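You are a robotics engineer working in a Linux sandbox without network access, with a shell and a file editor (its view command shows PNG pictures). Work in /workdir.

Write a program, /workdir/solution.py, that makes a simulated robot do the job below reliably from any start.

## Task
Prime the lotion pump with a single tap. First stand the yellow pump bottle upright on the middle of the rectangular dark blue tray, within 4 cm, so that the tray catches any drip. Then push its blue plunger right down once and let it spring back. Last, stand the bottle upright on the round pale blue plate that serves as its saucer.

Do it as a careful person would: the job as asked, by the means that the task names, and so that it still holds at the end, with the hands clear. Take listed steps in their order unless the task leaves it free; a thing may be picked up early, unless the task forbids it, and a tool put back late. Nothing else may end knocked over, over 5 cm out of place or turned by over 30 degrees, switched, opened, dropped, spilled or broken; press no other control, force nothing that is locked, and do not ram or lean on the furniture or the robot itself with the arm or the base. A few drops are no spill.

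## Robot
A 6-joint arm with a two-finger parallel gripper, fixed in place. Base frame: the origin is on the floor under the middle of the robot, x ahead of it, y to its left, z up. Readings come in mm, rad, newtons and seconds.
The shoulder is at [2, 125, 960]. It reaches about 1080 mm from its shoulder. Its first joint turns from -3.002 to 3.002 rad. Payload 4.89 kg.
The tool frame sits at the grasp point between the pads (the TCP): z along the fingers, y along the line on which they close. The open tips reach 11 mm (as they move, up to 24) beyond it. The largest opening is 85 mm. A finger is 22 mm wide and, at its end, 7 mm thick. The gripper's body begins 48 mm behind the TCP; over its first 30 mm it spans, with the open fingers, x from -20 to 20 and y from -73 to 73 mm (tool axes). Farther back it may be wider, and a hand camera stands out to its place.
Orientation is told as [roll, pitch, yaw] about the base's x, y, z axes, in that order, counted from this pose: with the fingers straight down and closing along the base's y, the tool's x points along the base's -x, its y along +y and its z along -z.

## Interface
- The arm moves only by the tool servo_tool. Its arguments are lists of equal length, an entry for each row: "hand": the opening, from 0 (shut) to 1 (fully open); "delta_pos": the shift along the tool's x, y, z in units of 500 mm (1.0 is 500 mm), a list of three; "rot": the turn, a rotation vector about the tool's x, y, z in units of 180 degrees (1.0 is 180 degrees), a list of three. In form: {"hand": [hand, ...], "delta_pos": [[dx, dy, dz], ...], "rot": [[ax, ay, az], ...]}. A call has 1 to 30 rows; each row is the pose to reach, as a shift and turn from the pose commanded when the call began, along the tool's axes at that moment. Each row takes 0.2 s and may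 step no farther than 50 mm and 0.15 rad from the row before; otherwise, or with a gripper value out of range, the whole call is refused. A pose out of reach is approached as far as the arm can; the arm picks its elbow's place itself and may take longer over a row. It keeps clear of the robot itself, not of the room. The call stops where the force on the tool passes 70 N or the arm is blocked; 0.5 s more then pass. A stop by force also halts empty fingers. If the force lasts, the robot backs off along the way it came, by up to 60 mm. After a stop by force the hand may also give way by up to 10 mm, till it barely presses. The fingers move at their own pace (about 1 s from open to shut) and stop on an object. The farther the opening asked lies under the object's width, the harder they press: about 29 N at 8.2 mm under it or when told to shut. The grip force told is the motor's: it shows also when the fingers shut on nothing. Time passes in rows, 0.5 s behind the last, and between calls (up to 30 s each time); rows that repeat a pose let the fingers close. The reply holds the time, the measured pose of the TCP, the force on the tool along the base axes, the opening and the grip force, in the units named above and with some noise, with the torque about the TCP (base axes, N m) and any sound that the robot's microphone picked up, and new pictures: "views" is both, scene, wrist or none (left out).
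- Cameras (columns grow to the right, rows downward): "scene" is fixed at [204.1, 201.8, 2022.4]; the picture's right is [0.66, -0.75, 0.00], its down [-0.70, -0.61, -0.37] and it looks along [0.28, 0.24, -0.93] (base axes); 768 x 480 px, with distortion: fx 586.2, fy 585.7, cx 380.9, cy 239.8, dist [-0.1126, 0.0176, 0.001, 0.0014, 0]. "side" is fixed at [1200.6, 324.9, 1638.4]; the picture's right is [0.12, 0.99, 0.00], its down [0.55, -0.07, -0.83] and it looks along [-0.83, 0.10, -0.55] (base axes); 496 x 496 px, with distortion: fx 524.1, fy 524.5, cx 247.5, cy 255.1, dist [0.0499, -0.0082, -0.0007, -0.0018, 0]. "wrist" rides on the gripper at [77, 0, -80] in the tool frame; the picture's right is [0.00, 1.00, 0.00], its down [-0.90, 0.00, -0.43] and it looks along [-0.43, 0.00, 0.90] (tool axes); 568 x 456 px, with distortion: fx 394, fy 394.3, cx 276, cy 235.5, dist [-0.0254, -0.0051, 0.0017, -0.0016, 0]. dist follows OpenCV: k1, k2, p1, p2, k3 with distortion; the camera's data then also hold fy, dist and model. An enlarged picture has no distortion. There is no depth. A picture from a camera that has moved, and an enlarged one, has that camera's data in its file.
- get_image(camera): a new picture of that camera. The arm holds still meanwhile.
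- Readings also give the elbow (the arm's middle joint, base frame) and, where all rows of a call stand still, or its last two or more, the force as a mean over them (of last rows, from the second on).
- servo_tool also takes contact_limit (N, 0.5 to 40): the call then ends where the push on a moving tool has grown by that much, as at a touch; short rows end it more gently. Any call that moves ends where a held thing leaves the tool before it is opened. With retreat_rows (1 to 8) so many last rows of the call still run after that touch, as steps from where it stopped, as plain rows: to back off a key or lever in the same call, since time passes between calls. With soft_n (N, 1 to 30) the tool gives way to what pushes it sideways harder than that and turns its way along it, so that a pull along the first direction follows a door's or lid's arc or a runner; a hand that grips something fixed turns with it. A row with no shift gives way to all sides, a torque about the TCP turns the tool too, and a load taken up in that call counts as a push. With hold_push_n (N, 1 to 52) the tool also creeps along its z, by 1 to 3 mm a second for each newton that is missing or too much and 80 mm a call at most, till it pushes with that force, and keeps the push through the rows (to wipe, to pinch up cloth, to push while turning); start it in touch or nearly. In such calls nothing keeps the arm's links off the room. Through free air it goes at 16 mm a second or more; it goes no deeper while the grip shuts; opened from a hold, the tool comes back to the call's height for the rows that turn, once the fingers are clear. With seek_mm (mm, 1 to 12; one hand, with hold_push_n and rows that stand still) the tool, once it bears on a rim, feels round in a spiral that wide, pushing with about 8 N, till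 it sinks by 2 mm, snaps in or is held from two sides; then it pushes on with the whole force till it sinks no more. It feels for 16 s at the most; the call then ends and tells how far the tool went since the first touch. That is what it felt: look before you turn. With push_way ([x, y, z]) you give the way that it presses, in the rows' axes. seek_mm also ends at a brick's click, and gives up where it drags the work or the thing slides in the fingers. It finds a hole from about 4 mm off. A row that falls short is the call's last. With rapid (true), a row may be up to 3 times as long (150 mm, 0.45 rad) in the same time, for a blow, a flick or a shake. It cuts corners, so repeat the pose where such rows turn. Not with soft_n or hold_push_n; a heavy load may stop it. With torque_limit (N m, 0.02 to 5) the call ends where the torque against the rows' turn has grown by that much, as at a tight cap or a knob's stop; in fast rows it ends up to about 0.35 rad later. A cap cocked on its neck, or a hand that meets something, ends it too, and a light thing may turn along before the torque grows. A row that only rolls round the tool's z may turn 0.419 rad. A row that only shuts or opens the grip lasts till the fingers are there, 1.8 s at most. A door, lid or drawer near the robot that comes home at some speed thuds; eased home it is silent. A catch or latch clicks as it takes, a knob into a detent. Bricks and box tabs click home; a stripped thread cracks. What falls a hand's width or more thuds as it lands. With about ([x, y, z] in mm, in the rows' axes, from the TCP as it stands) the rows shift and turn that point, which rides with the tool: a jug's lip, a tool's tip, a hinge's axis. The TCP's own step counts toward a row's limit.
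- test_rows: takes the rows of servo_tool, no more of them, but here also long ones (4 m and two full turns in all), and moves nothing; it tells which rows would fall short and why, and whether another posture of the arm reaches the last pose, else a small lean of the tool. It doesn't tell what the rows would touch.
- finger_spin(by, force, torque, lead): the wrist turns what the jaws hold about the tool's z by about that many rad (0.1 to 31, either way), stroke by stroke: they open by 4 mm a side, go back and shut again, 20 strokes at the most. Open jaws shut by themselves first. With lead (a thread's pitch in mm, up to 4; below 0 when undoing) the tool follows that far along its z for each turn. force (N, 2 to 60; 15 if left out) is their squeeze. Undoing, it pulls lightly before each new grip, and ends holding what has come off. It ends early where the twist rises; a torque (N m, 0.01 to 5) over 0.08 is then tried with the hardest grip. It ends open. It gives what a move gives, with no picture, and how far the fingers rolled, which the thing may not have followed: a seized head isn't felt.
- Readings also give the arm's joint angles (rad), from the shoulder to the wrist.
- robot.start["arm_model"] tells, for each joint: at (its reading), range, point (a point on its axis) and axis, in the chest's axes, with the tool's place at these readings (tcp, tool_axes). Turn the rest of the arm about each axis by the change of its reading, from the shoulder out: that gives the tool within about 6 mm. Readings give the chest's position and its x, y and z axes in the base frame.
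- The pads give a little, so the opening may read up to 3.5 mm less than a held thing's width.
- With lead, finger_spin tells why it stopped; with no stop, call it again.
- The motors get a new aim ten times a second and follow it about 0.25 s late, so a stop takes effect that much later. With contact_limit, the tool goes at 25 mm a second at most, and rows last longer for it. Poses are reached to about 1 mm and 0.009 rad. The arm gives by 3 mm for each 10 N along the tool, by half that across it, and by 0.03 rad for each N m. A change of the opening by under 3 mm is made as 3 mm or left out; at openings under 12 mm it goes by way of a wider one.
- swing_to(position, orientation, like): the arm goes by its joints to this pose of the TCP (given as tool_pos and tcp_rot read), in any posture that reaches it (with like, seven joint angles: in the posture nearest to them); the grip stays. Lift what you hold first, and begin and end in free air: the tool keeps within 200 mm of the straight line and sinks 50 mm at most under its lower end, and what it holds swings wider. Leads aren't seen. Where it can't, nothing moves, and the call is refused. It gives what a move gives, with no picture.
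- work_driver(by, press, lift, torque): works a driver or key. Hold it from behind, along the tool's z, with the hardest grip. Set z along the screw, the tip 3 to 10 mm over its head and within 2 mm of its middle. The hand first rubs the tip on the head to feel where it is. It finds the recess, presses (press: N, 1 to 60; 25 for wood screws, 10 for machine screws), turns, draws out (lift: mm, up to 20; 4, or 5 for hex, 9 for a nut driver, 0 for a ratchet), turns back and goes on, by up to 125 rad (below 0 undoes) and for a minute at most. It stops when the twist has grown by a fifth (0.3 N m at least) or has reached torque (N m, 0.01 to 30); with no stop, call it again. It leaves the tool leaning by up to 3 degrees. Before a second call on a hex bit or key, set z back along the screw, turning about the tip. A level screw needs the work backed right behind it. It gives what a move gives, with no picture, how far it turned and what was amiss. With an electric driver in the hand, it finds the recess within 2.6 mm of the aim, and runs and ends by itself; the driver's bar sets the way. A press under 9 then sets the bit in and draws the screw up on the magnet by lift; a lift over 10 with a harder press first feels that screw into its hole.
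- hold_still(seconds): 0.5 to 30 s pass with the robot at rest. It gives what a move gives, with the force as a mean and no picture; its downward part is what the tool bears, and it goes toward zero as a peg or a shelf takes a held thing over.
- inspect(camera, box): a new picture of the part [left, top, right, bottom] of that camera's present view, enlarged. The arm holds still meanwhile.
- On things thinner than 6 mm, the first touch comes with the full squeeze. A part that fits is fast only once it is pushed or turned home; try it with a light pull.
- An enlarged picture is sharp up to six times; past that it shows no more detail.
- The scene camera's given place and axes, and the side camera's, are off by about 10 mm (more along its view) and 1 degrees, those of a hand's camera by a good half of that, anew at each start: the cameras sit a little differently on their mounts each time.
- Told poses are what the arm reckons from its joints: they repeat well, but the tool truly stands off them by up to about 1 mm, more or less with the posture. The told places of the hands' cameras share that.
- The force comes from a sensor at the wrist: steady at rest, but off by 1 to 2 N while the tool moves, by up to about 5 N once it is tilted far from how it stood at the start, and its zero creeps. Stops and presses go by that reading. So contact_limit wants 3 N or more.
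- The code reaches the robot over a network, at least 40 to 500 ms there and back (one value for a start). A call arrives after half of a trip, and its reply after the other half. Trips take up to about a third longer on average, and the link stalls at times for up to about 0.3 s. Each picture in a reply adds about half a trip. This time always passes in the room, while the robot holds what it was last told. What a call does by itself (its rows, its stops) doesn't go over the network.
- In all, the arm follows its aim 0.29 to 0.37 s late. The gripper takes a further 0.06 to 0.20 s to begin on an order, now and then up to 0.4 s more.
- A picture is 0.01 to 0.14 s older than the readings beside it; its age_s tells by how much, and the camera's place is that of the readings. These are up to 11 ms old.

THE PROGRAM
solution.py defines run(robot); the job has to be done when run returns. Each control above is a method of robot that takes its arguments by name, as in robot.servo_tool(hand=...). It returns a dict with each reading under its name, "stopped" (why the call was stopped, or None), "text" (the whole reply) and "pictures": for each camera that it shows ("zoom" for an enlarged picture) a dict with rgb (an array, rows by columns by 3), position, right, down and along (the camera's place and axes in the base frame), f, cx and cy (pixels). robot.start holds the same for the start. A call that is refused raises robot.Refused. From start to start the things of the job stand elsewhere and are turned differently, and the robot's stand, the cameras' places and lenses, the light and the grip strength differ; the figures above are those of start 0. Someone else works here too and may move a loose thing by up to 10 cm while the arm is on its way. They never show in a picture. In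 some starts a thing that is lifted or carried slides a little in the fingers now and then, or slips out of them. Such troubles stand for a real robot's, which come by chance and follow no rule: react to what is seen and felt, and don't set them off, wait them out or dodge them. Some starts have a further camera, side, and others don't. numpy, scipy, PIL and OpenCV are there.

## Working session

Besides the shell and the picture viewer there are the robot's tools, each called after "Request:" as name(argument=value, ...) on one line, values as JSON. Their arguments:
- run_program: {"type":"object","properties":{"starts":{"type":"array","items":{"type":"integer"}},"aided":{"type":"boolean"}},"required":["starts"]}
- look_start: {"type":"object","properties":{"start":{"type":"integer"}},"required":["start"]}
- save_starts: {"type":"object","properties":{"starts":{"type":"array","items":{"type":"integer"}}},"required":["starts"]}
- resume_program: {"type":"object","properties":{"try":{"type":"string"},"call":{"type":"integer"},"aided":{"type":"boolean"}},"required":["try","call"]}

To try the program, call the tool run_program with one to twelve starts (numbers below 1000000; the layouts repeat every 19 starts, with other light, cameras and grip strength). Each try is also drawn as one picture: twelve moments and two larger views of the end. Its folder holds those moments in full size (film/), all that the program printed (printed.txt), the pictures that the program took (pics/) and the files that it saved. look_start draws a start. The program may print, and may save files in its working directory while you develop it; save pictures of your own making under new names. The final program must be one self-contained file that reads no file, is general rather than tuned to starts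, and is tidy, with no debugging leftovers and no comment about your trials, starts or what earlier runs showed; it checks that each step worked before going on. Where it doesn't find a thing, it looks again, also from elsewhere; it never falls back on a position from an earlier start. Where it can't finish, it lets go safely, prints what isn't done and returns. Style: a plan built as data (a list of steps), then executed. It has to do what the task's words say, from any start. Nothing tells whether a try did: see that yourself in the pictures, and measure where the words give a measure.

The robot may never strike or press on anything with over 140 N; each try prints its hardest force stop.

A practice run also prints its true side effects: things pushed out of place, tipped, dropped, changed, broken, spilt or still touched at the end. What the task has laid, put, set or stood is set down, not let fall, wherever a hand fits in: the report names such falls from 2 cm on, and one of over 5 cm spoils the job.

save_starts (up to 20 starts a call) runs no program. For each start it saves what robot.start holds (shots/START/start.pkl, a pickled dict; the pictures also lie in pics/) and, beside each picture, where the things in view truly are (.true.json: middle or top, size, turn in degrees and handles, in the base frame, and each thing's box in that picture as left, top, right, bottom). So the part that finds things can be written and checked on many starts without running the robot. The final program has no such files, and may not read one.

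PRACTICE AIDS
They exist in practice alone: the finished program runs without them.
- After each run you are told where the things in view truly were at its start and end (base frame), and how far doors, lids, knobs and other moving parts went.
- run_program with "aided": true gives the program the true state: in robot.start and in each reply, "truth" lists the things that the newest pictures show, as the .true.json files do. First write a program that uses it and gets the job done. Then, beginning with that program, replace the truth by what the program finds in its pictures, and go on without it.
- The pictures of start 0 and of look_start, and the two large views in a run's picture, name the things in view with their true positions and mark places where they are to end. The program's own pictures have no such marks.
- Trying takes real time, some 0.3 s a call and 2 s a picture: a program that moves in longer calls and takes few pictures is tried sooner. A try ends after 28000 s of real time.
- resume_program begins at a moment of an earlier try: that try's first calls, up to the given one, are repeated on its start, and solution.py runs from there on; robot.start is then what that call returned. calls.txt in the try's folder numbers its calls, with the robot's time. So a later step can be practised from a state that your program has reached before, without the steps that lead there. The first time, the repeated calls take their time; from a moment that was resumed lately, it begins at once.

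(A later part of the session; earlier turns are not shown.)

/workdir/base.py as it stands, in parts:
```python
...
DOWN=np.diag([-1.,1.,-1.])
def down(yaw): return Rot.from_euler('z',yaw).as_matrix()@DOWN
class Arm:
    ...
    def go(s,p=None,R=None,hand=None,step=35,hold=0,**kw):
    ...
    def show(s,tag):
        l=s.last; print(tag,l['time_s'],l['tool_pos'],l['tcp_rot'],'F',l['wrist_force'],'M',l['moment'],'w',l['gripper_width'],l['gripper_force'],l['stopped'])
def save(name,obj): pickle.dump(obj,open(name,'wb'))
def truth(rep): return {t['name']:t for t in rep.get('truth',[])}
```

View /workdir/v/a.png

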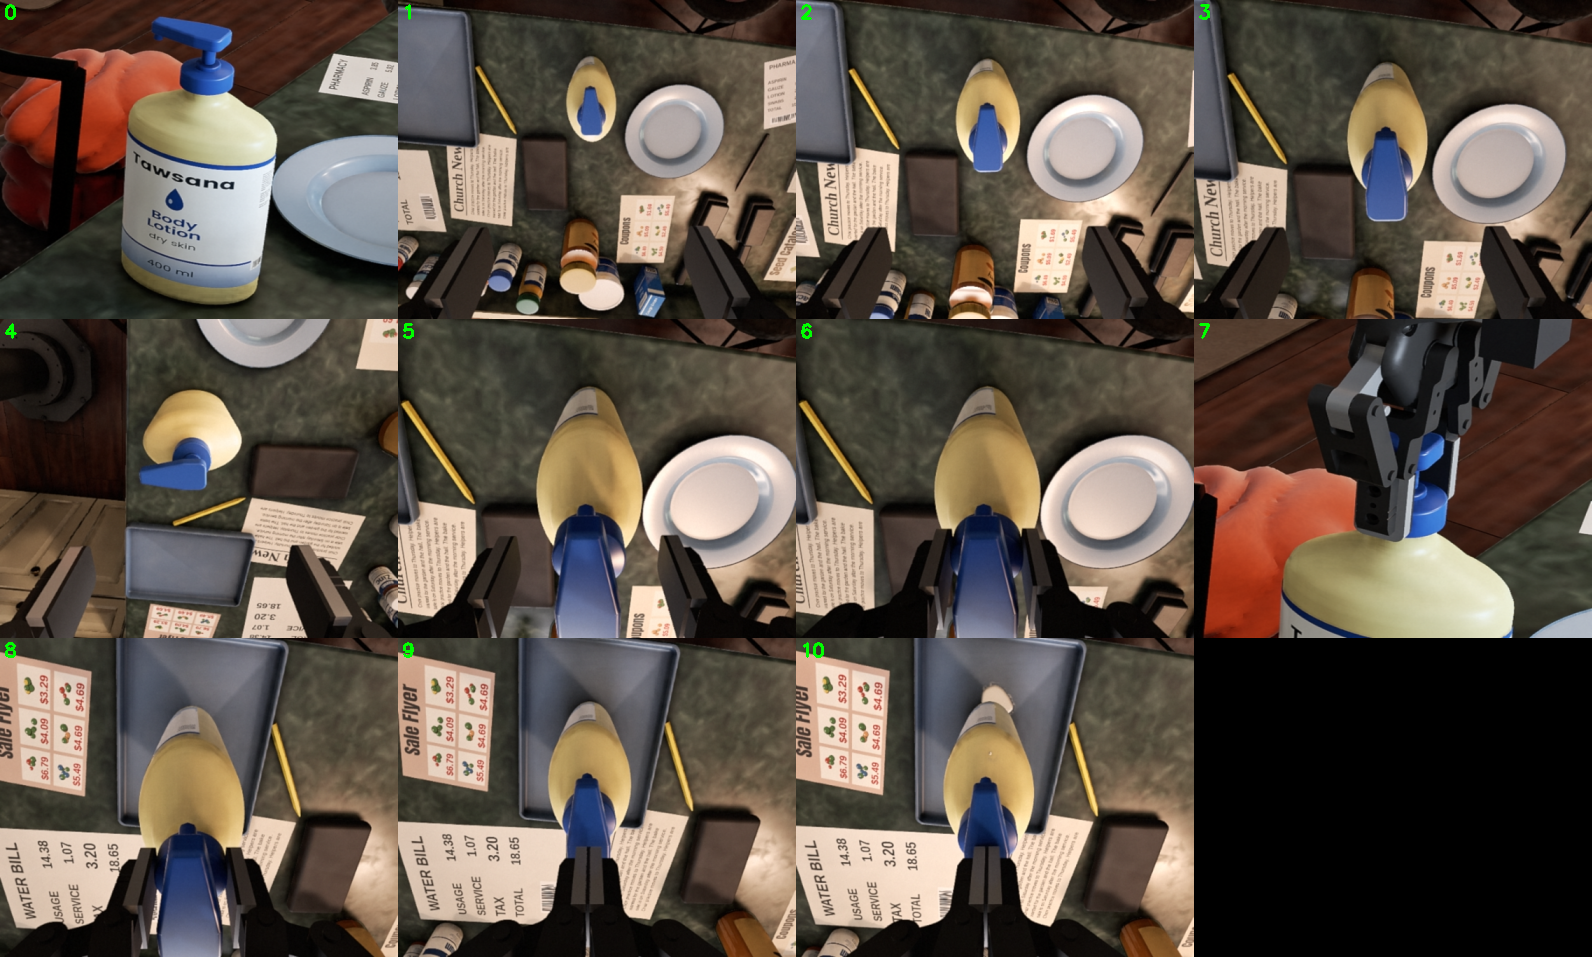

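```bash
cd /workdir; cat base.py > solution.py; cat >> solution.py <<'E'
def run(robot):
    a=Arm(robot); T=truth(robot.start); pics=[]
    def upd(r,tag):
        T.update(truth(r)); b=T['lotion pump bottle']
        for p in r['pictures'].values(): pics.append((tag,p,dict(T),{k:v for k,v in r.items() if k not in('pictures','text','truth')}))
        a.show(tag); print('     B',b['centre'],b['yaw'],b['tilt'],'T',T['plastic tray inside']['top'],T['plastic tray inside']['yaw'],'P',T['side plate']['centre'])
        for l in r['text'].split('\n'):
            if 'sound' in l or 'heard' in l: print('     ',l)
    def byaw(): return (np.radians(T['lotion pump bottle']['yaw'])-0.7+np.pi/2)%np.pi-np.pi/2+0.7
    def B(): return T['lotion pump bottle']
    def move(dest,zfloor):
        c=B()['centre']; upd(a.go([c[0],c[1],1260],down(byaw()),hand=0.8,views='wrist'),'look')
        c=B()['centre']; a.go([c[0],c[1],1210],down(byaw()))
        z=B()['foot_top_z'][1]+7
        a.go([c[0],c[1],z],step=15); a.go(hand=0); a.show('shut')
        r=a.go([c[0],c[1],1139+32],step=10,hold=2,views='wrist'); upd(r,'lift')
        if r['stopped'] or r['gripper_width']<28: return False
        d=dest(); r=a.go([d[0],d[1],1139+32],down(np.radians(45)),step=20,hold=2,views='wrist'); upd(r,'over')
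        if r['stopped'] or r['gripper_width']<28: return False
        d=dest(); a.go([d[0],d[1],1139+32])
        r=a.go([d[0],d[1],1139-5],step=5,contact_limit=3); a.show('set')
        a.go(hand=0.8); upd(a.go(a.p+[0,0,100],views='wrist'),'up')
        return True
    def job():
        if not move(lambda:T['plastic tray inside']['top'],914): return False
        c=B()['centre']; top=T['lotion pump bottle pump']['handles'][0][2]
        a.go(hand=0); a.go([c[0],c[1],top+32])
        a.go([c[0],c[1],top+15],step=4,contact_limit=3); a.show('touch'); z0=a.p[2]
        a.go([c[0],c[1],z0-10],step=8); a.show('half')
        a.go([c[0],c[1],a.p[2]-12],step=8); a.show('more')
        a.go([c[0],c[1],a.p[2]-3],step=8); a.show('more')
        a.go([c[0],c[1],1240],step=15)
        return move(lambda:T['side plate']['centre'],918)
    ok=job()
    if not ok:
        print('FAILED'); upd(robot.get_image(camera='side') if 'side' in robot.start['pictures'] else robot.get_image(camera='scene'),'fail')
        a.go(hand=0.8); upd(a.go(a.p+[0,0,120],views='both'),'up')
    save('pics.pkl',pics)
E
```

```text
(no output)
```

Request:
run_program(starts=[1,2,3,4,5,6], aided=true)

```text
start 1: the program ran to its end; ended at 51 s after 27 calls; force stops 0; side effects: none; picture: runs/004_start1/film.png
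truly, at the start (base frame, mm): lotion pump bottle middle [452.0, 467.0, 1021.0], turned -135.0 degrees; plastic tray inside top [632.0, 280.0, 914.0], turned -135.0 degrees; lotion pump bottle pump middle [459.0, 474.0, 1153.0], slid to -0.0 (shut 0.0, open 13.0); side plate middle [351.0, 616.0, 922.0], turned 30.0 degrees
truly, at the end (base frame, mm): lotion pump bottle middle [352.0, 616.0, 1026.0], turned -135.0 degrees; plastic tray inside top [632.0, 280.0, 914.0], turned -135.0 degrees; lotion pump bottle pump middle [359.0, 623.0, 1158.0], slid to -0.0 (shut 0.0, open 13.0); side plate middle [351.0, 616.0, 922.0], turned 30.0 degrees; lid middle [636.0, 721.0, 1054.0], turned -127.0 degrees; ballpoint pen middle [246.0, 815.0, 914.0], turned -55.0 degrees; honey jar middle [636.0, 721.0, 984.0], turned -127.0 degrees; wallet middle [594.0, 559.0, 921.0], turned -131.0 degrees; receipt middle [127.0, 721.0, 911.0], its own corners [[191.0, 763.0, 910.0], [118.0, 797.0, 910.0], [63.0, 679.0, 910.0], [136.0, 645.0, 910.0]], 100% lying open; flyer middle [523.0, 820.0, 910.0], its own corners [[541.0, 935.0, 910.0], [413.0, 782.0, 910.0], [505.0, 705.0, 910.0], [633.0, 858.0, 910.0]], 100% lying open; hairbrush middle [443.0, 922.0, 928.0], turned -140.0 degrees
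truly, parts that move: lotion pump bottle pump slides from 0 (shut) to 13 (open) mm: -0 at the start, -0 to 11.6 on the way, -0 at the end
-135.0 P [351.0, 616.0, 922.0]
over 13.8 [632.1, 280.4, 1172.1] [-0.005, -0.002, 0.789] F [0.0, 0.7, -6.0] M [-0.07, 0.04, 0.0] w 32.8 41.3 None
     B [632.0, 279.0, 1054.0] -134.0 1 T [632.0, 280.0, 914.0] -135.0 P [351.0, 616.0, 922.0]
set 17.2 [632.1, 279.8, 1142.6] [-0.003, -0.003, 0.789] F [-0.1, 0.0, -4.5] M [0.08, 0.02, 0.01] w 32.8 40.6 stopped in row 8: the force on the tool changed by as much as was asked; the commanded pose now lies on the row's line, as far along as the tool got
up 20.1 [631.8, 280.0, 1242.8] [-0.003, -0.003, 0.789] F [-0.5, 0.3, -0.3] M [-0.05, -0.06, -0.01] w 68.0 0.1 None
     B [633.0, 278.0, 1025.0] -134.0 0 T [632.0, 280.0, 913.0] -135.0 P [351.0, 616.0, 922.0]
touch 25.1 [633.7, 278.2, 1187.4] [-0.007, 0.0, 0.789] F [-0.5, 0.5, 1.7] M [-0.05, -0.03, 0.0] w 0.0 30.9 stopped in row 5: the force on the tool changed by as much as was asked; the commanded pose now lies on the row's line, as far along as the tool got
half 26.3 [632.8, 277.7, 1182.8] [-0.009, -0.005, 0.789] F [1.6, 1.8, 13.6] M [0.01, -0.11, 0.01] w 0.0 31.0 None
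more 27.5 [633.1, 277.9, 1177.2] [-0.014, -0.009, 0.789] F [4.0, 0.8, 27.1] M [-0.04, 0.04, 0.01] w 0.0 31.1 None
more 28.5 [633.3, 278.2, 1175.9] [-0.016, -0.009, 0.789] F [3.6, 0.3, 30.1] M [-0.01, -0.01, 0.01] w 0.0 30.9 None
look 31.9 [633.4, 277.6, 1260.5] [0.005, -0.003, 0.801] F [-0.5, 0.1, 0.0] M [0.0, -0.05, 0.0] w 67.5 0.0 None
     B [632.0, 278.0, 1025.0] -134.0 0 T [632.0, 280.0, 913.0] -135.0 P [351.0, 616.0, 922.0]
shut 36.8 [632.0, 277.9, 1143.6] [0.0, 0.004, 0.801] F [0.4, 0.1, 0.3] M [-0.04, 0.05, -0.01] w 32.3 41.4 None
lift 38.6 [632.2, 278.0, 1170.6] [0.002, 0.005, 0.801] F [0.4, 0.1, -6.4] M [-0.01, 0.06, -0.01] w 32.3 40.3 None
     B [633.0, 278.0, 1052.0] -134.0 0 T [632.0, 280.0, 914.0] -135.0 P [351.0, 616.0, 922.0]
over 44.3 [350.1, 615.6, 1168.9] [-0.005, -0.002, 0.789] F [0.5, 0.7, -6.5] M [-0.12, 0.05, -0.02] w 32.3 40.7 None
     B [351.0, 616.0, 1050.0] -135.0 1 T [632.0, 280.0, 914.0] -135.0 P [351.0, 616.0, 922.0]
set 47.6 [350.6, 615.9, 1144.6] [-0.005, -0.004, 0.787] F [-0.1, 0.9, -5.3] M [-0.07, 0.0, 0.0] w 32.3 41.2 stopped in row 8: the force on the tool changed by as much as was asked; the commanded pose now lies on the row's line, as far along as the tool got
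up 50.7 [350.4, 615.6, 1244.4] [-0.006, -0.003, 0.789] F [0.0, 0.9, 0.0] M [-0.13, 0.04, 0.0] w 68.0 0.1 None
     B [352.0, 616.0, 1026.0] -135.0 0 T [632.0, 280.0, 914.0] -135.0 P [351.0, 616.0, 922.0]

start 2: the program ran to its end; ended at 47 s after 27 calls; force stops 0; side effects: none; picture: runs/004_start2/film.png
truly, at the start (base frame, mm): lotion pump bottle middle [505.0, 432.0, 1021.0], turned 40.0 degrees; plastic tray inside top [738.0, 316.0, 914.0], turned -135.0 degrees; lotion pump bottle pump middle [498.0, 426.0, 1153.0], slid to -0.0 (shut 0.0, open 13.0); side plate middle [430.0, 658.0, 922.0], turned 134.0 degrees
truly, at the end (base frame, mm): lotion pump bottle middle [430.0, 660.0, 1026.0], turned 45.0 degrees; plastic tray inside top [738.0, 316.0, 914.0], turned -135.0 degrees; lotion pump bottle pump middle [423.0, 653.0, 1158.0], slid to -0.0 (shut 0.0, open 13.0); side plate middle [430.0, 658.0, 922.0], turned 134.0 degrees; lid middle [742.0, 757.0, 1054.0], turned -127.0 degrees; ballpoint pen middle [352.0, 850.0, 914.0], turned -55.0 degrees; receipt middle [233.0, 757.0, 911.0], its own corners [[297.0, 799.0, 910.0], [224.0, 832.0, 910.0], [169.0, 715.0, 910.0], [242.0, 681.0, 910.0]], 100% lying open; wallet middle [700.0, 594.0, 921.0], turned -131.0 degrees; honey jar middle [742.0, 757.0, 984.0], turned -127.0 degrees; hairbrush middle [549.0, 957.0, 928.0], turned -140.0 degrees; flyer middle [629.0, 856.0, 910.0], its own corners [[647.0, 971.0, 910.0], [519.0, 818.0, 910.0], [611.0, 741.0, 910.0], [739.0, 894.0, 910.0]], 100% lying open
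truly, parts that move: lotion pump bottle pump slides from 0 (shut) to 13 (open) mm: -0 at the start, -0 to 13 on the way, -0 at the end
, 914.0] -135.0 P [430.0, 658.0, 922.0]
over 12.6 [737.8, 315.5, 1169.8] [-0.002, -0.003, 0.782] F [-0.3, -0.2, -7.0] M [0.03, -0.04, 0.0] w 32.9 41.5 None
     B [739.0, 316.0, 1052.0] 45.0 0 T [738.0, 316.0, 914.0] -135.0 P [430.0, 658.0, 922.0]
set 15.8 [738.4, 316.6, 1142.8] [-0.002, -0.003, 0.782] F [0.1, 0.3, -5.0] M [-0.06, -0.01, 0.01] w 32.9 41.9 stopped in row 8: the force on the tool changed by as much as was asked; the commanded pose now lies on the row's line, as far along as the tool got
up 18.7 [737.5, 315.8, 1233.0] [-0.003, -0.003, 0.782] F [0.0, 0.0, 0.0] M [0.0, -0.03, 0.0] w 68.0 0.1 None
     B [739.0, 317.0, 1025.0] 45.0 0 T [738.0, 316.0, 913.0] -135.0 P [430.0, 658.0, 922.0]
touch 23.1 [739.3, 316.8, 1186.9] [-0.002, -0.003, 0.782] F [0.2, 0.2, 2.0] M [-0.01, -0.04, 0.01] w 0.0 32.0 stopped in row 5: the force on the tool changed by as much as was asked; the commanded pose now lies on the row's line, as far along as the tool got
half 24.2 [738.9, 317.1, 1180.9] [-0.005, -0.007, 0.782] F [1.2, -0.8, 9.8] M [-0.01, -0.05, 0.0] w 0.0 31.4 None
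more 25.2 [738.2, 316.8, 1174.8] [-0.009, -0.011, 0.78] F [1.1, -1.1, 21.1] M [-0.08, -0.03, 0.01] w 0.0 31.5 None
more 26.1 [738.5, 316.7, 1174.8] [-0.009, -0.012, 0.782] F [0.8, 0.3, 27.6] M [-0.05, 0.0, 0.01] w 0.0 32.2 None
look 29.2 [739.7, 317.9, 1230.1] [-0.003, -0.005, 0.782] F [0.0, 0.1, 0.1] M [-0.01, -0.02, -0.02] w 68.0 0.0 None
     B [739.0, 317.0, 1025.0] 45.0 0 T [738.0, 316.0, 913.0] -135.0 P [430.0, 658.0, 922.0]
shut 33.5 [739.4, 316.9, 1142.9] [0.0, 0.002, 0.791] F [-0.8, -0.2, 0.6] M [0.07, -0.13, 0.0] w 32.9 41.4 None
lift 35.2 [739.1, 317.3, 1170.7] [0.002, 0.002, 0.791] F [-0.5, -0.4, -6.3] M [0.08, -0.08, -0.03] w 32.9 41.6 None
     B [739.0, 317.0, 1053.0] 45.0 0 T [738.0, 316.0, 914.0] -135.0 P [430.0, 658.0, 922.0]
over 41.1 [431.2, 658.6, 1171.6] [0.007, -0.002, 0.78] F [0.0, 0.1, -6.6] M [-0.02, -0.04, 0.0] w 32.9 41.8 None
     B [431.0, 659.0, 1054.0] 45.0 1 T [738.0, 316.0, 914.0] -135.0 P [430.0, 658.0, 922.0]
set 44.2 [430.3, 658.5, 1144.3] [0.007, -0.002, 0.78] F [-0.8, -0.2, -6.0] M [0.02, -0.1, 0.0] w 32.9 41.9 stopped in row 8: the force on the tool changed by as much as was asked; the commanded pose now lies on the row's line, as far along as the tool got
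up 47.1 [429.5, 657.2, 1225.8] [0.002, -0.009, 0.78] F [-0.3, 0.0, -0.3] M [0.01, -0.06, -0.01] w 68.0 0.0 None
     B [430.0, 660.0, 1026.0] 45.0 0 T [738.0, 316.0, 914.0] -135.0 P [430.0, 658.0, 922.0]

start 3: the program ran to its end; ended at 56 s after 27 calls; force stops 0; side effects: none; picture: runs/004_start3/film.png
truly, at the start (base frame, mm): lotion pump bottle middle [434.0, 489.0, 1021.0], turned -160.0 degrees; plastic tray inside top [632.0, 351.0, 914.0], turned -135.0 degrees; lotion pump bottle pump middle [443.0, 493.0, 1153.0], slid to -0.0 (shut 0.0, open 13.0); side plate middle [318.0, 700.0, 922.0], turned -135.0 degrees
truly, at the end (base frame, mm): lotion pump bottle middle [316.0, 701.0, 1026.0], turned -135.0 degrees; plastic tray inside top [632.0, 351.0, 914.0], turned -135.0 degrees; lotion pump bottle pump middle [323.0, 708.0, 1158.0], slid to -0.0 (shut 0.0, open 13.0); side plate middle [318.0, 700.0, 922.0], turned -135.0 degrees; lid middle [636.0, 792.0, 1054.0], turned -127.0 degrees; ballpoint pen middle [246.0, 886.0, 914.0], turned -55.0 degrees; receipt middle [127.0, 792.0, 911.0], its own corners [[191.0, 834.0, 910.0], [118.0, 868.0, 910.0], [63.0, 750.0, 910.0], [136.0, 716.0, 910.0]], 100% lying open; honey jar middle [636.0, 792.0, 984.0], turned -127.0 degrees; hairbrush middle [443.0, 993.0, 928.0], turned -140.0 degrees; wallet middle [594.0, 629.0, 921.0], turned -131.0 degrees; flyer middle [523.0, 891.0, 910.0], its own corners [[541.0, 1006.0, 910.0], [413.0, 853.0, 910.0], [505.0, 776.0, 910.0], [633.0, 929.0, 910.0]], 100% lying open
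truly, parts that move: lotion pump bottle pump slides from 0 (shut) to 13 (open) mm: -0 at the start, -0 to 12.9 on the way, -0 at the end
0] -135.0 P [318.0, 700.0, 922.0]
over 14.0 [632.1, 351.1, 1170.7] [0.0, 0.0, 0.782] F [-0.5, 0.0, -6.5] M [-0.01, -0.07, -0.01] w 32.8 32.2 None
     B [632.0, 351.0, 1053.0] -135.0 0 T [632.0, 351.0, 914.0] -135.0 P [318.0, 700.0, 922.0]
set 17.9 [632.5, 351.3, 1143.1] [-0.002, -0.002, 0.782] F [-0.3, 0.0, -5.7] M [0.03, -0.12, 0.0] w 32.8 31.4 stopped in row 8: the force on the tool changed by as much as was asked; the commanded pose now lies on the row's line, as far along as the tool got
up 21.4 [632.0, 350.4, 1242.9] [-0.002, -0.002, 0.782] F [0.1, -0.5, -0.3] M [0.06, 0.01, -0.02] w 68.0 0.0 None
     B [632.0, 351.0, 1025.0] -135.0 0 T [632.0, 351.0, 913.0] -135.0 P [318.0, 700.0, 922.0]
touch 27.0 [632.1, 350.9, 1187.5] [-0.002, -0.002, 0.789] F [0.0, -0.1, 1.7] M [0.03, -0.03, -0.01] w 0.0 21.9 stopped in row 5: the force on the tool changed by as much as was asked; the commanded pose now lies on the row's line, as far along as the tool got
half 28.4 [631.9, 351.0, 1182.7] [-0.004, -0.005, 0.789] F [1.1, 0.6, 11.8] M [0.01, -0.01, 0.0] w 0.0 22.2 None
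more 29.8 [631.9, 351.0, 1176.7] [-0.005, -0.009, 0.789] F [1.0, 1.0, 24.0] M [-0.05, 0.01, 0.0] w 0.0 21.9 None
more 30.9 [631.9, 351.0, 1174.6] [-0.005, -0.009, 0.789] F [1.7, 0.9, 27.6] M [0.01, 0.04, 0.0] w 0.0 22.0 None
look 34.8 [632.6, 350.5, 1260.3] [0.004, 0.002, 0.783] F [-0.3, 0.2, 0.2] M [-0.03, -0.06, -0.02] w 68.0 0.0 None
     B [632.0, 351.0, 1025.0] -135.0 0 T [632.0, 351.0, 913.0] -135.0 P [318.0, 700.0, 922.0]
shut 40.3 [632.1, 351.4, 1143.3] [-0.004, 0.0, 0.783] F [0.1, -0.2, 0.0] M [-0.02, -0.03, 0.01] w 32.3 31.9 None
lift 42.3 [632.1, 351.0, 1170.5] [-0.004, 0.002, 0.783] F [0.0, -0.3, -6.8] M [0.03, -0.01, -0.03] w 32.3 32.1 None
     B [632.0, 350.0, 1052.0] -135.0 0 T [632.0, 351.0, 914.0] -135.0 P [318.0, 700.0, 922.0]
over 48.6 [317.2, 699.6, 1172.2] [0.003, 0.0, 0.791] F [0.3, -0.4, -6.3] M [0.06, 0.03, -0.01] w 32.3 31.4 None
     B [316.0, 700.0, 1054.0] -135.0 0 T [632.0, 351.0, 914.0] -135.0 P [318.0, 700.0, 922.0]
set 52.4 [317.8, 700.7, 1144.4] [0.002, -0.001, 0.791] F [0.3, 0.1, -5.0] M [0.04, -0.04, 0.0] w 32.3 32.2 stopped in row 8: the force on the tool changed by as much as was asked; the commanded pose now lies on the row's line, as far along as the tool got
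up 55.9 [317.5, 699.6, 1236.9] [0.004, -0.005, 0.791] F [0.3, 0.5, -0.7] M [-0.07, 0.05, 0.0] w 68.0 0.0 None
     B [316.0, 701.0, 1026.0] -135.0 0 T [632.0, 351.0, 914.0] -135.0 P [318.0, 700.0, 922.0]

start 4: the program ran to its end; ended at 48 s after 27 calls; force stops 0; side effects: none; picture: runs/004_start4/film.png
truly, at the start (base frame, mm): lotion pump bottle middle [460.0, 443.0, 1021.0], turned -154.0 degrees; plastic tray inside top [667.0, 316.0, 914.0], turned -135.0 degrees; lotion pump bottle pump middle [468.0, 447.0, 1153.0], slid to -0.0 (shut 0.0, open 13.0); side plate middle [394.0, 641.0, 922.0], turned 44.0 degrees
truly, at the end (base frame, mm): lotion pump bottle middle [394.0, 641.0, 1026.0], turned -135.0 degrees; plastic tray inside top [667.0, 316.0, 913.0], turned -135.0 degrees; lotion pump bottle pump middle [401.0, 648.0, 1158.0], slid to -0.0 (shut 0.0, open 13.0); side plate middle [394.0, 641.0, 922.0], turned 44.0 degrees; lid middle [672.0, 757.0, 1054.0], turned -127.0 degrees; wallet middle [629.0, 594.0, 921.0], turned -131.0 degrees; honey jar middle [672.0, 757.0, 984.0], turned -127.0 degrees; ballpoint pen middle [281.0, 850.0, 914.0], turned -55.0 degrees; receipt middle [162.0, 757.0, 911.0], its own corners [[226.0, 799.0, 910.0], [154.0, 832.0, 910.0], [99.0, 715.0, 910.0], [171.0, 681.0, 910.0]], 100% lying open; flyer middle [558.0, 856.0, 910.0], its own corners [[577.0, 971.0, 910.0], [448.0, 818.0, 910.0], [540.0, 741.0, 910.0], [669.0, 894.0, 910.0]], 100% lying open; hairbrush middle [478.0, 957.0, 928.0], turned -140.0 degrees; ballpoint pen middle [596.0, 424.0, 914.0], turned -16.0 degrees
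truly, parts that move: lotion pump bottle pump slides from 0 (shut) to 13 (open) mm: -0 at the start, -0 to 13 on the way, -0 at the end
.0 P [394.0, 641.0, 922.0]
over 13.5 [667.4, 316.6, 1172.3] [-0.005, -0.002, 0.787] F [-0.6, 0.2, -6.6] M [-0.02, -0.08, 0.03] w 32.3 43.9 None
     B [667.0, 316.0, 1054.0] -134.0 0 T [667.0, 316.0, 914.0] -135.0 P [394.0, 641.0, 922.0]
set 16.7 [666.3, 316.4, 1143.4] [-0.003, -0.003, 0.787] F [0.4, 0.4, -5.4] M [-0.01, 0.05, 0.02] w 32.3 43.5 stopped in row 8: the force on the tool changed by as much as was asked; the commanded pose now lies on the row's line, as far along as the tool got
up 19.5 [666.7, 316.1, 1243.5] [-0.005, -0.003, 0.787] F [-0.4, -0.1, -0.1] M [0.01, -0.05, 0.03] w 67.8 0.1 None
     B [667.0, 315.0, 1025.0] -134.0 0 T [667.0, 316.0, 913.0] -135.0 P [394.0, 641.0, 922.0]
touch 24.2 [666.7, 315.0, 1187.3] [-0.003, -0.003, 0.787] F [0.6, 0.0, 2.3] M [0.03, 0.05, 0.01] w 0.0 34.3 stopped in row 5: the force on the tool changed by as much as was asked; the commanded pose now lies on the row's line, as far along as the tool got
half 25.3 [667.0, 315.0, 1181.8] [-0.007, -0.005, 0.787] F [-0.3, -0.3, 11.4] M [-0.03, 0.02, 0.01] w 0.0 33.7 None
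more 26.4 [666.9, 315.2, 1175.5] [-0.009, -0.009, 0.787] F [-0.5, -0.8, 22.1] M [-0.02, 0.1, 0.03] w 0.0 34.2 None
more 27.3 [667.0, 314.6, 1174.8] [-0.009, -0.012, 0.787] F [-0.2, 1.4, 27.5] M [-0.09, 0.13, 0.01] w 0.0 33.3 None
look 30.6 [667.3, 315.1, 1259.9] [-0.005, 0.001, 0.805] F [0.4, -0.1, -0.2] M [0.02, 0.07, 0.02] w 67.8 0.1 None
     B [667.0, 315.0, 1025.0] -134.0 0 T [667.0, 316.0, 913.0] -135.0 P [394.0, 641.0, 922.0]
shut 34.9 [667.3, 314.5, 1143.5] [0.002, 0.002, 0.804] F [-0.1, 0.5, 0.7] M [-0.06, 0.02, 0.01] w 32.3 43.1 None
lift 36.6 [667.5, 315.5, 1170.4] [0.004, 0.002, 0.804] F [0.2, 0.3, -7.2] M [-0.04, 0.03, 0.01] w 32.3 43.3 None
     B [667.0, 316.0, 1052.0] -134.0 0 T [667.0, 316.0, 913.0] -135.0 P [394.0, 641.0, 922.0]
over 42.2 [394.3, 641.5, 1171.0] [0.002, 0.003, 0.787] F [0.3, 0.1, -6.3] M [-0.01, 0.03, 0.02] w 32.3 43.4 None
     B [394.0, 642.0, 1053.0] -135.0 0 T [667.0, 316.0, 913.0] -135.0 P [394.0, 641.0, 922.0]
set 45.3 [394.7, 641.1, 1144.4] [0.002, 0.003, 0.785] F [-0.1, 0.1, -5.1] M [0.0, -0.01, 0.03] w 32.3 44.2 stopped in row 8: the force on the tool changed by as much as was asked; the commanded pose now lies on the row's line, as far along as the tool got
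up 48.3 [393.9, 640.4, 1244.3] [0.002, 0.003, 0.785] F [0.1, 0.3, -0.4] M [-0.01, 0.0, 0.01] w 67.8 0.1 None
     B [394.0, 641.0, 1026.0] -135.0 0 T [667.0, 316.0, 913.0] -135.0 P [394.0, 641.0, 922.0]

start 5: the program ran to its end; ended at 52 s after 27 calls; force stops 0; side effects: none; picture: runs/004_start5/film.png
truly, at the start (base frame, mm): lotion pump bottle middle [472.0, 436.0, 1021.0], turned -157.0 degrees; plastic tray inside top [703.0, 280.0, 914.0], turned -135.0 degrees; lotion pump bottle pump middle [481.0, 440.0, 1153.0], slid to -0.0 (shut 0.0, open 13.0); side plate middle [389.0, 629.0, 922.0], turned -135.0 degrees
truly, at the end (base frame, mm): lotion pump bottle middle [390.0, 630.0, 1026.0], turned -135.0 degrees; plastic tray inside top [703.0, 280.0, 914.0], turned -135.0 degrees; lotion pump bottle pump middle [397.0, 637.0, 1158.0], slid to -0.0 (shut 0.0, open 13.0); side plate middle [389.0, 629.0, 922.0], turned -135.0 degrees; lid middle [707.0, 721.0, 1054.0], turned -127.0 degrees; ballpoint pen middle [317.0, 815.0, 914.0], turned -55.0 degrees; receipt middle [198.0, 721.0, 911.0], its own corners [[262.0, 763.0, 910.0], [189.0, 797.0, 910.0], [134.0, 679.0, 910.0], [207.0, 645.0, 910.0]], 100% lying open; honey jar middle [707.0, 721.0, 984.0], turned -127.0 degrees; hairbrush middle [513.0, 922.0, 928.0], turned -140.0 degrees; wallet middle [665.0, 559.0, 921.0], turned -131.0 degrees; flyer middle [594.0, 820.0, 910.0], its own corners [[612.0, 936.0, 910.0], [484.0, 782.0, 910.0], [576.0, 705.0, 910.0], [704.0, 858.0, 910.0]], 100% lying open
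truly, parts that move: lotion pump bottle pump slides from 0 (shut) to 13 (open) mm: -0 at the start, -0 to 13 on the way, -0 at the end; clothespin jaw turns from 0 (shut) to 12 (open) degrees: -0 at the start, -0 to -0 on the way, -0 at the end
 914.0] -135.0 P [389.0, 629.0, 922.0]
over 14.2 [702.5, 279.9, 1170.4] [-0.002, 0.0, 0.782] F [-0.3, 0.3, -6.4] M [-0.04, -0.05, 0.0] w 32.8 31.6 None
     B [702.0, 278.0, 1052.0] -136.0 0 T [703.0, 280.0, 914.0] -135.0 P [389.0, 629.0, 922.0]
set 17.6 [702.4, 280.1, 1143.1] [-0.004, 0.0, 0.782] F [-0.1, -0.4, -5.0] M [0.03, -0.11, -0.01] w 32.8 32.1 stopped in row 8: the force on the tool changed by as much as was asked; the commanded pose now lies on the row's line, as far along as the tool got
up 20.6 [702.6, 280.6, 1242.6] [0.004, 0.002, 0.782] F [-0.4, -0.2, 0.0] M [0.03, -0.08, -0.02] w 68.3 0.1 None
     B [701.0, 278.0, 1025.0] -136.0 0 T [703.0, 280.0, 913.0] -135.0 P [389.0, 629.0, 922.0]
touch 25.4 [701.1, 278.3, 1187.4] [0.005, 0.002, 0.782] F [0.2, -0.6, 2.3] M [0.12, -0.08, -0.01] w 0.0 22.3 stopped in row 5: the force on the tool changed by as much as was asked; the commanded pose now lies on the row's line, as far along as the tool got
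half 26.6 [700.8, 277.9, 1181.1] [0.003, -0.001, 0.782] F [1.1, 2.1, 10.6] M [0.0, -0.08, 0.01] w 0.0 22.1 None
more 27.8 [700.8, 278.2, 1175.4] [0.002, -0.005, 0.782] F [0.8, 1.5, 23.0] M [0.06, -0.01, -0.01] w 0.0 22.0 None
more 28.8 [700.8, 278.0, 1175.4] [0.0, -0.009, 0.782] F [0.7, 3.4, 28.7] M [0.1, 0.03, -0.02] w 0.0 21.5 None
look 32.4 [700.7, 278.0, 1260.2] [-0.005, -0.004, 0.772] F [0.5, -0.2, -0.1] M [0.05, 0.06, -0.01] w 68.3 0.0 None
     B [701.0, 278.0, 1025.0] -136.0 0 T [703.0, 280.0, 913.0] -135.0 P [389.0, 629.0, 922.0]
shut 37.3 [700.6, 277.7, 1143.6] [0.004, 0.002, 0.766] F [-0.5, 0.2, 0.3] M [0.0, -0.03, 0.01] w 32.8 32.1 None
lift 39.1 [701.4, 277.9, 1171.3] [0.004, 0.002, 0.766] F [-0.5, -0.4, -6.4] M [0.06, -0.09, -0.01] w 32.8 31.4 None
     B [702.0, 278.0, 1053.0] -136.0 0 T [703.0, 280.0, 914.0] -135.0 P [389.0, 629.0, 922.0]
over 45.2 [389.1, 629.3, 1169.4] [0.002, 0.002, 0.782] F [0.3, -0.7, -5.9] M [0.09, 0.02, -0.02] w 32.8 32.0 None
     B [390.0, 630.0, 1051.0] -135.0 0 T [703.0, 280.0, 914.0] -135.0 P [389.0, 629.0, 922.0]
set 48.6 [388.4, 629.2, 1144.6] [0.002, 0.002, 0.782] F [-0.1, -0.5, -5.2] M [0.13, -0.09, 0.0] w 32.8 31.7 stopped in row 8: the force on the tool changed by as much as was asked; the commanded pose now lies on the row's line, as far along as the tool got
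up 51.6 [388.6, 629.6, 1244.2] [0.0, 0.0, 0.782] F [0.0, 0.0, -0.2] M [0.0, -0.03, -0.01] w 68.0 0.0 None
     B [390.0, 630.0, 1026.0] -135.0 0 T [703.0, 280.0, 914.0] -135.0 P [389.0, 629.0, 922.0]

start 6: the program ran to its end; ended at 49 s after 27 calls; force stops 0; side effects: none; picture: runs/004_start6/film.png
truly, at the start (base frame, mm): lotion pump bottle middle [446.0, 431.0, 1021.0], turned 34.0 degrees; plastic tray inside top [667.0, 316.0, 914.0], turned -135.0 degrees; lotion pump bottle pump middle [438.0, 425.0, 1153.0], slid to -0.0 (shut 0.0, open 13.0); side plate middle [389.0, 639.0, 922.0], turned -136.0 degrees
truly, at the end (base frame, mm): lotion pump bottle middle [388.0, 639.0, 1026.0], turned 45.0 degrees; plastic tray inside top [667.0, 316.0, 914.0], turned -135.0 degrees; lotion pump bottle pump middle [381.0, 632.0, 1158.0], slid to -0.0 (shut 0.0, open 13.0); side plate middle [389.0, 639.0, 922.0], turned -136.0 degrees; lid middle [672.0, 757.0, 1054.0], turned -127.0 degrees; wallet middle [629.0, 594.0, 921.0], turned -131.0 degrees; ballpoint pen middle [281.0, 850.0, 914.0], turned -55.0 degrees; honey jar middle [672.0, 757.0, 984.0], turned -127.0 degrees; receipt middle [162.0, 757.0, 911.0], its own corners [[226.0, 799.0, 910.0], [154.0, 832.0, 910.0], [99.0, 715.0, 910.0], [171.0, 681.0, 910.0]], 100% lying open; flyer middle [558.0, 856.0, 910.0], its own corners [[577.0, 971.0, 910.0], [448.0, 818.0, 910.0], [540.0, 741.0, 910.0], [669.0, 894.0, 910.0]], 100% lying open; hairbrush middle [478.0, 957.0, 928.0], turned -140.0 degrees; ballpoint pen middle [596.0, 424.0, 914.0], turned -16.0 degrees
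truly, parts that move: lotion pump bottle pump slides from 0 (shut) to 13 (open) mm: -0 at the start, -0 to 11.2 on the way, -0 at the end
T [667.0, 316.0, 914.0] -135.0 P [389.0, 639.0, 922.0]
over 12.9 [667.6, 315.9, 1171.7] [0.0, 0.0, 0.787] F [-0.7, 0.3, -6.5] M [-0.03, -0.09, -0.01] w 32.8 43.7 None
     B [667.0, 315.0, 1054.0] 46.0 0 T [667.0, 316.0, 914.0] -135.0 P [389.0, 639.0, 922.0]
set 16.2 [666.9, 316.1, 1142.6] [0.0, 0.0, 0.787] F [-0.2, -0.5, -4.4] M [0.07, -0.09, -0.01] w 32.8 43.8 stopped in row 8: the force on the tool changed by as much as was asked; the commanded pose now lies on the row's line, as far along as the tool got
up 19.2 [665.7, 316.0, 1242.7] [0.0, -0.002, 0.787] F [-0.6, -0.1, -0.5] M [0.02, -0.1, 0.0] w 68.0 0.1 None
     B [667.0, 315.0, 1025.0] 46.0 0 T [667.0, 316.0, 913.0] -135.0 P [389.0, 639.0, 922.0]
touch 24.1 [667.5, 314.9, 1187.3] [0.0, -0.002, 0.787] F [0.7, -0.5, 1.7] M [0.08, -0.05, -0.01] w 0.0 33.5 stopped in row 5: the force on the tool changed by as much as was asked; the commanded pose now lies on the row's line, as far along as the tool got
half 25.3 [667.2, 315.2, 1182.9] [-0.004, -0.005, 0.787] F [1.7, -0.9, 12.1] M [0.0, -0.03, 0.0] w 0.0 34.1 None
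more 26.5 [667.1, 314.9, 1177.2] [-0.007, -0.01, 0.787] F [3.8, 1.2, 25.7] M [-0.07, -0.02, 0.0] w 0.0 33.9 None
more 27.5 [667.0, 315.2, 1176.3] [-0.009, -0.01, 0.789] F [3.8, -0.8, 28.3] M [-0.03, 0.0, 0.01] w 0.0 33.6 None
look 30.9 [667.1, 314.9, 1259.9] [-0.002, -0.004, 0.805] F [-0.4, -0.1, -0.1] M [0.03, -0.07, -0.01] w 68.8 0.1 None
     B [666.0, 315.0, 1025.0] 46.0 0 T [667.0, 316.0, 913.0] -135.0 P [389.0, 639.0, 922.0]
shut 35.8 [666.1, 314.7, 1143.7] [0.0, -0.002, 0.804] F [0.2, -1.1, 1.1] M [0.13, -0.03, 0.0] w 32.5 43.7 None
lift 37.6 [666.1, 315.1, 1171.1] [0.0, 0.0, 0.804] F [-0.6, -0.2, -6.5] M [0.04, -0.09, -0.01] w 32.5 43.5 None
     B [666.0, 315.0, 1052.0] 46.0 0 T [667.0, 316.0, 914.0] -135.0 P [389.0, 639.0, 922.0]
over 43.2 [389.8, 639.8, 1171.2] [0.003, 0.001, 0.789] F [0.1, -1.0, -7.0] M [0.16, 0.0, -0.01] w 32.5 43.9 None
     B [389.0, 640.0, 1052.0] 45.0 0 T [667.0, 316.0, 914.0] -135.0 P [389.0, 639.0, 922.0]
set 46.5 [388.5, 638.8, 1144.7] [0.003, 0.001, 0.787] F [-0.8, -0.3, -5.4] M [0.05, -0.12, 0.0] w 32.5 44.2 stopped in row 8: the force on the tool changed by as much as was asked; the commanded pose now lies on the row's line, as far along as the tool got
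up 49.2 [388.4, 639.4, 1245.2] [0.004, 0.0, 0.789] F [-0.8, -0.6, -0.1] M [0.09, -0.11, -0.01] w 68.0 0.0 None
     B [388.0, 639.0, 1026.0] 45.0 0 T [667.0, 316.0, 914.0] -135.0 P [389.0, 639.0, 922.0]
```

```bash
cd /workdir; cat >> base.py <<'E'
def lean(yaw,tilt): return Rot.from_euler('z',yaw).as_matrix()@Rot.from_euler('y',-tilt).as_matrix()@DOWN
def radial(p): return np.arctan2(p[1],p[0]-60)-0.15
CAM=np.array([77.,0,-80]); ALONG=np.array([-0.43,0,0.903])
def lookpose(target,dist,R): return np.array(target)-R@(CAM+dist*ALONG)
E
cat base.py > solution.py; cat >> solution.py <<'E'
def run(robot):
    a=Arm(robot); T=truth(robot.start); pics=[]; log=open('log.txt','w')
    import builtins
    def show(tag):
        l=a.last; print(tag,l['time_s'],l['tool_pos'],l['tcp_rot'],'F',l['wrist_force'],'w',l['gripper_width'],l['gripper_force'],l['stopped'],file=log,flush=True)
    def upd(r,tag):
        T.update(truth(r)); b=T['lotion pump bottle']
        for c,p in r['pictures'].items(): pics.append((tag,c,p,dict(T),{k:v for k,v in r.items() if k not in('pictures','text','truth')}))
        show(tag); print('     B',b['centre'],b['yaw'],b['tilt'],'T',T['plastic tray inside']['top'],T['plastic tray inside']['yaw'],'P',T['side plate']['centre'],file=log,flush=True)
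        if r['stopped']: print(r['text'],file=log)
    def byaw():
        r=radial(B()['centre']); return (np.radians(B()['yaw'])-r+np.pi/2)%np.pi-np.pi/2+r
    def B(): return T['lotion pump bottle']
    TILT=np.radians(20)
    def tcp(g,R): return np.array(g)-R[:,2]*12.5
    def move(dest):
        c=B()['centre']; R=lean(byaw(),TILT); g=[c[0],c[1],B()['foot_top_z'][1]-4]
        upd(a.go(tcp(g,R)+[0,0,75],R,hand=0.8,views='wrist'),'pre')
        if np.hypot(*(np.array(B()['centre'])-c)[:2])>3:
            c=B()['centre']; R=lean(byaw(),TILT); g=[c[0],c[1],B()['foot_top_z'][1]-4]
            upd(a.go(tcp(g,R)+[0,0,75],R,hand=0.8,views='wrist'),'pre')
        upd(a.go(tcp(g,R),R,step=15,views='wrist'),'at')
        if np.hypot(*(np.array(B()['centre'])-c)[:2])>3: return False
        a.go(hand=0); show('shut'); zc=g[2]-(B()['foot_top_z'][0]-910)+42
        r=a.go(tcp([c[0],c[1],zc],R),step=10,hold=2,views='wrist'); upd(r,'lift')
        if r['stopped'] or r['gripper_width']<28: return False
        d=dest(); R=lean(radial(d)+0.15,TILT); r=a.go(tcp([d[0],d[1],zc],R),R,step=20,hold=2,views='both'); upd(r,'over')
        if r['stopped'] or r['gripper_width']<28: return False
        d=dest(); a.go(tcp([d[0],d[1],zc],R),R)
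        r=a.go(tcp([d[0],d[1],zc-48],R),step=5,contact_limit=3); show('set')
        a.go(hand=0.8); upd(a.go(a.p+[0,0,75],views='wrist'),'up')
        return True
    def job():
        tr=np.array(T['plastic tray inside']['top']);pl=np.array(T['side plate']['centre']); mid=(tr+pl)/2
        R=lean(radial(mid),np.radians(-10)); upd(a.go(lookpose(mid,540,R),R,views='wrist'),'over')
        for dy,t in((-1.0,-10),(1.0,5)):
            c=B()['centre']; R=lean(radial(c)+dy,np.radians(t)); upd(a.go(lookpose([c[0],c[1],1140],230,R),R,views='wrist'),'look')
        if not move(lambda:T['plastic tray inside']['top']): return False
        c=B()['centre']; top=T['lotion pump bottle pump']['handles'][0][2]; R=lean(byaw(),0)
        a.go([c[0],c[1],top+45],R,hand=0); a.go([c[0],c[1],top+32],R)
        a.go([c[0],c[1],top+15],step=4,contact_limit=3); show('touch'); z0=a.p[2]
        a.go([c[0],c[1],z0-20],step=8); show('half')
        a.go([c[0],c[1],a.p[2]-4],step=8); show('more')
        a.go([c[0],c[1],top+45],step=15)
        return move(lambda:T['side plate']['centre'])
    ok=job()
    if not ok:
        print('FAILED'); upd(robot.get_image(camera='side') if 'side' in robot.start['pictures'] else robot.get_image(camera='scene'),'fail')
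        a.go(hand=0.8); upd(a.go(a.p+[0,0,120],views='both'),'up')
    r=robot.test_rows(hand=[1,1],delta_pos=[[0,0,-0.02],[0,0,-1]],rot=[[0,0,0],[0,0,0]]); print({k:v for k,v in r.items() if k not in('pictures','truth')},file=log,flush=True)
    robot.inspect(camera='scene',box=[0,0,20,20])
    save('pics.pkl',pics)
E
```

```text
(no output)
```

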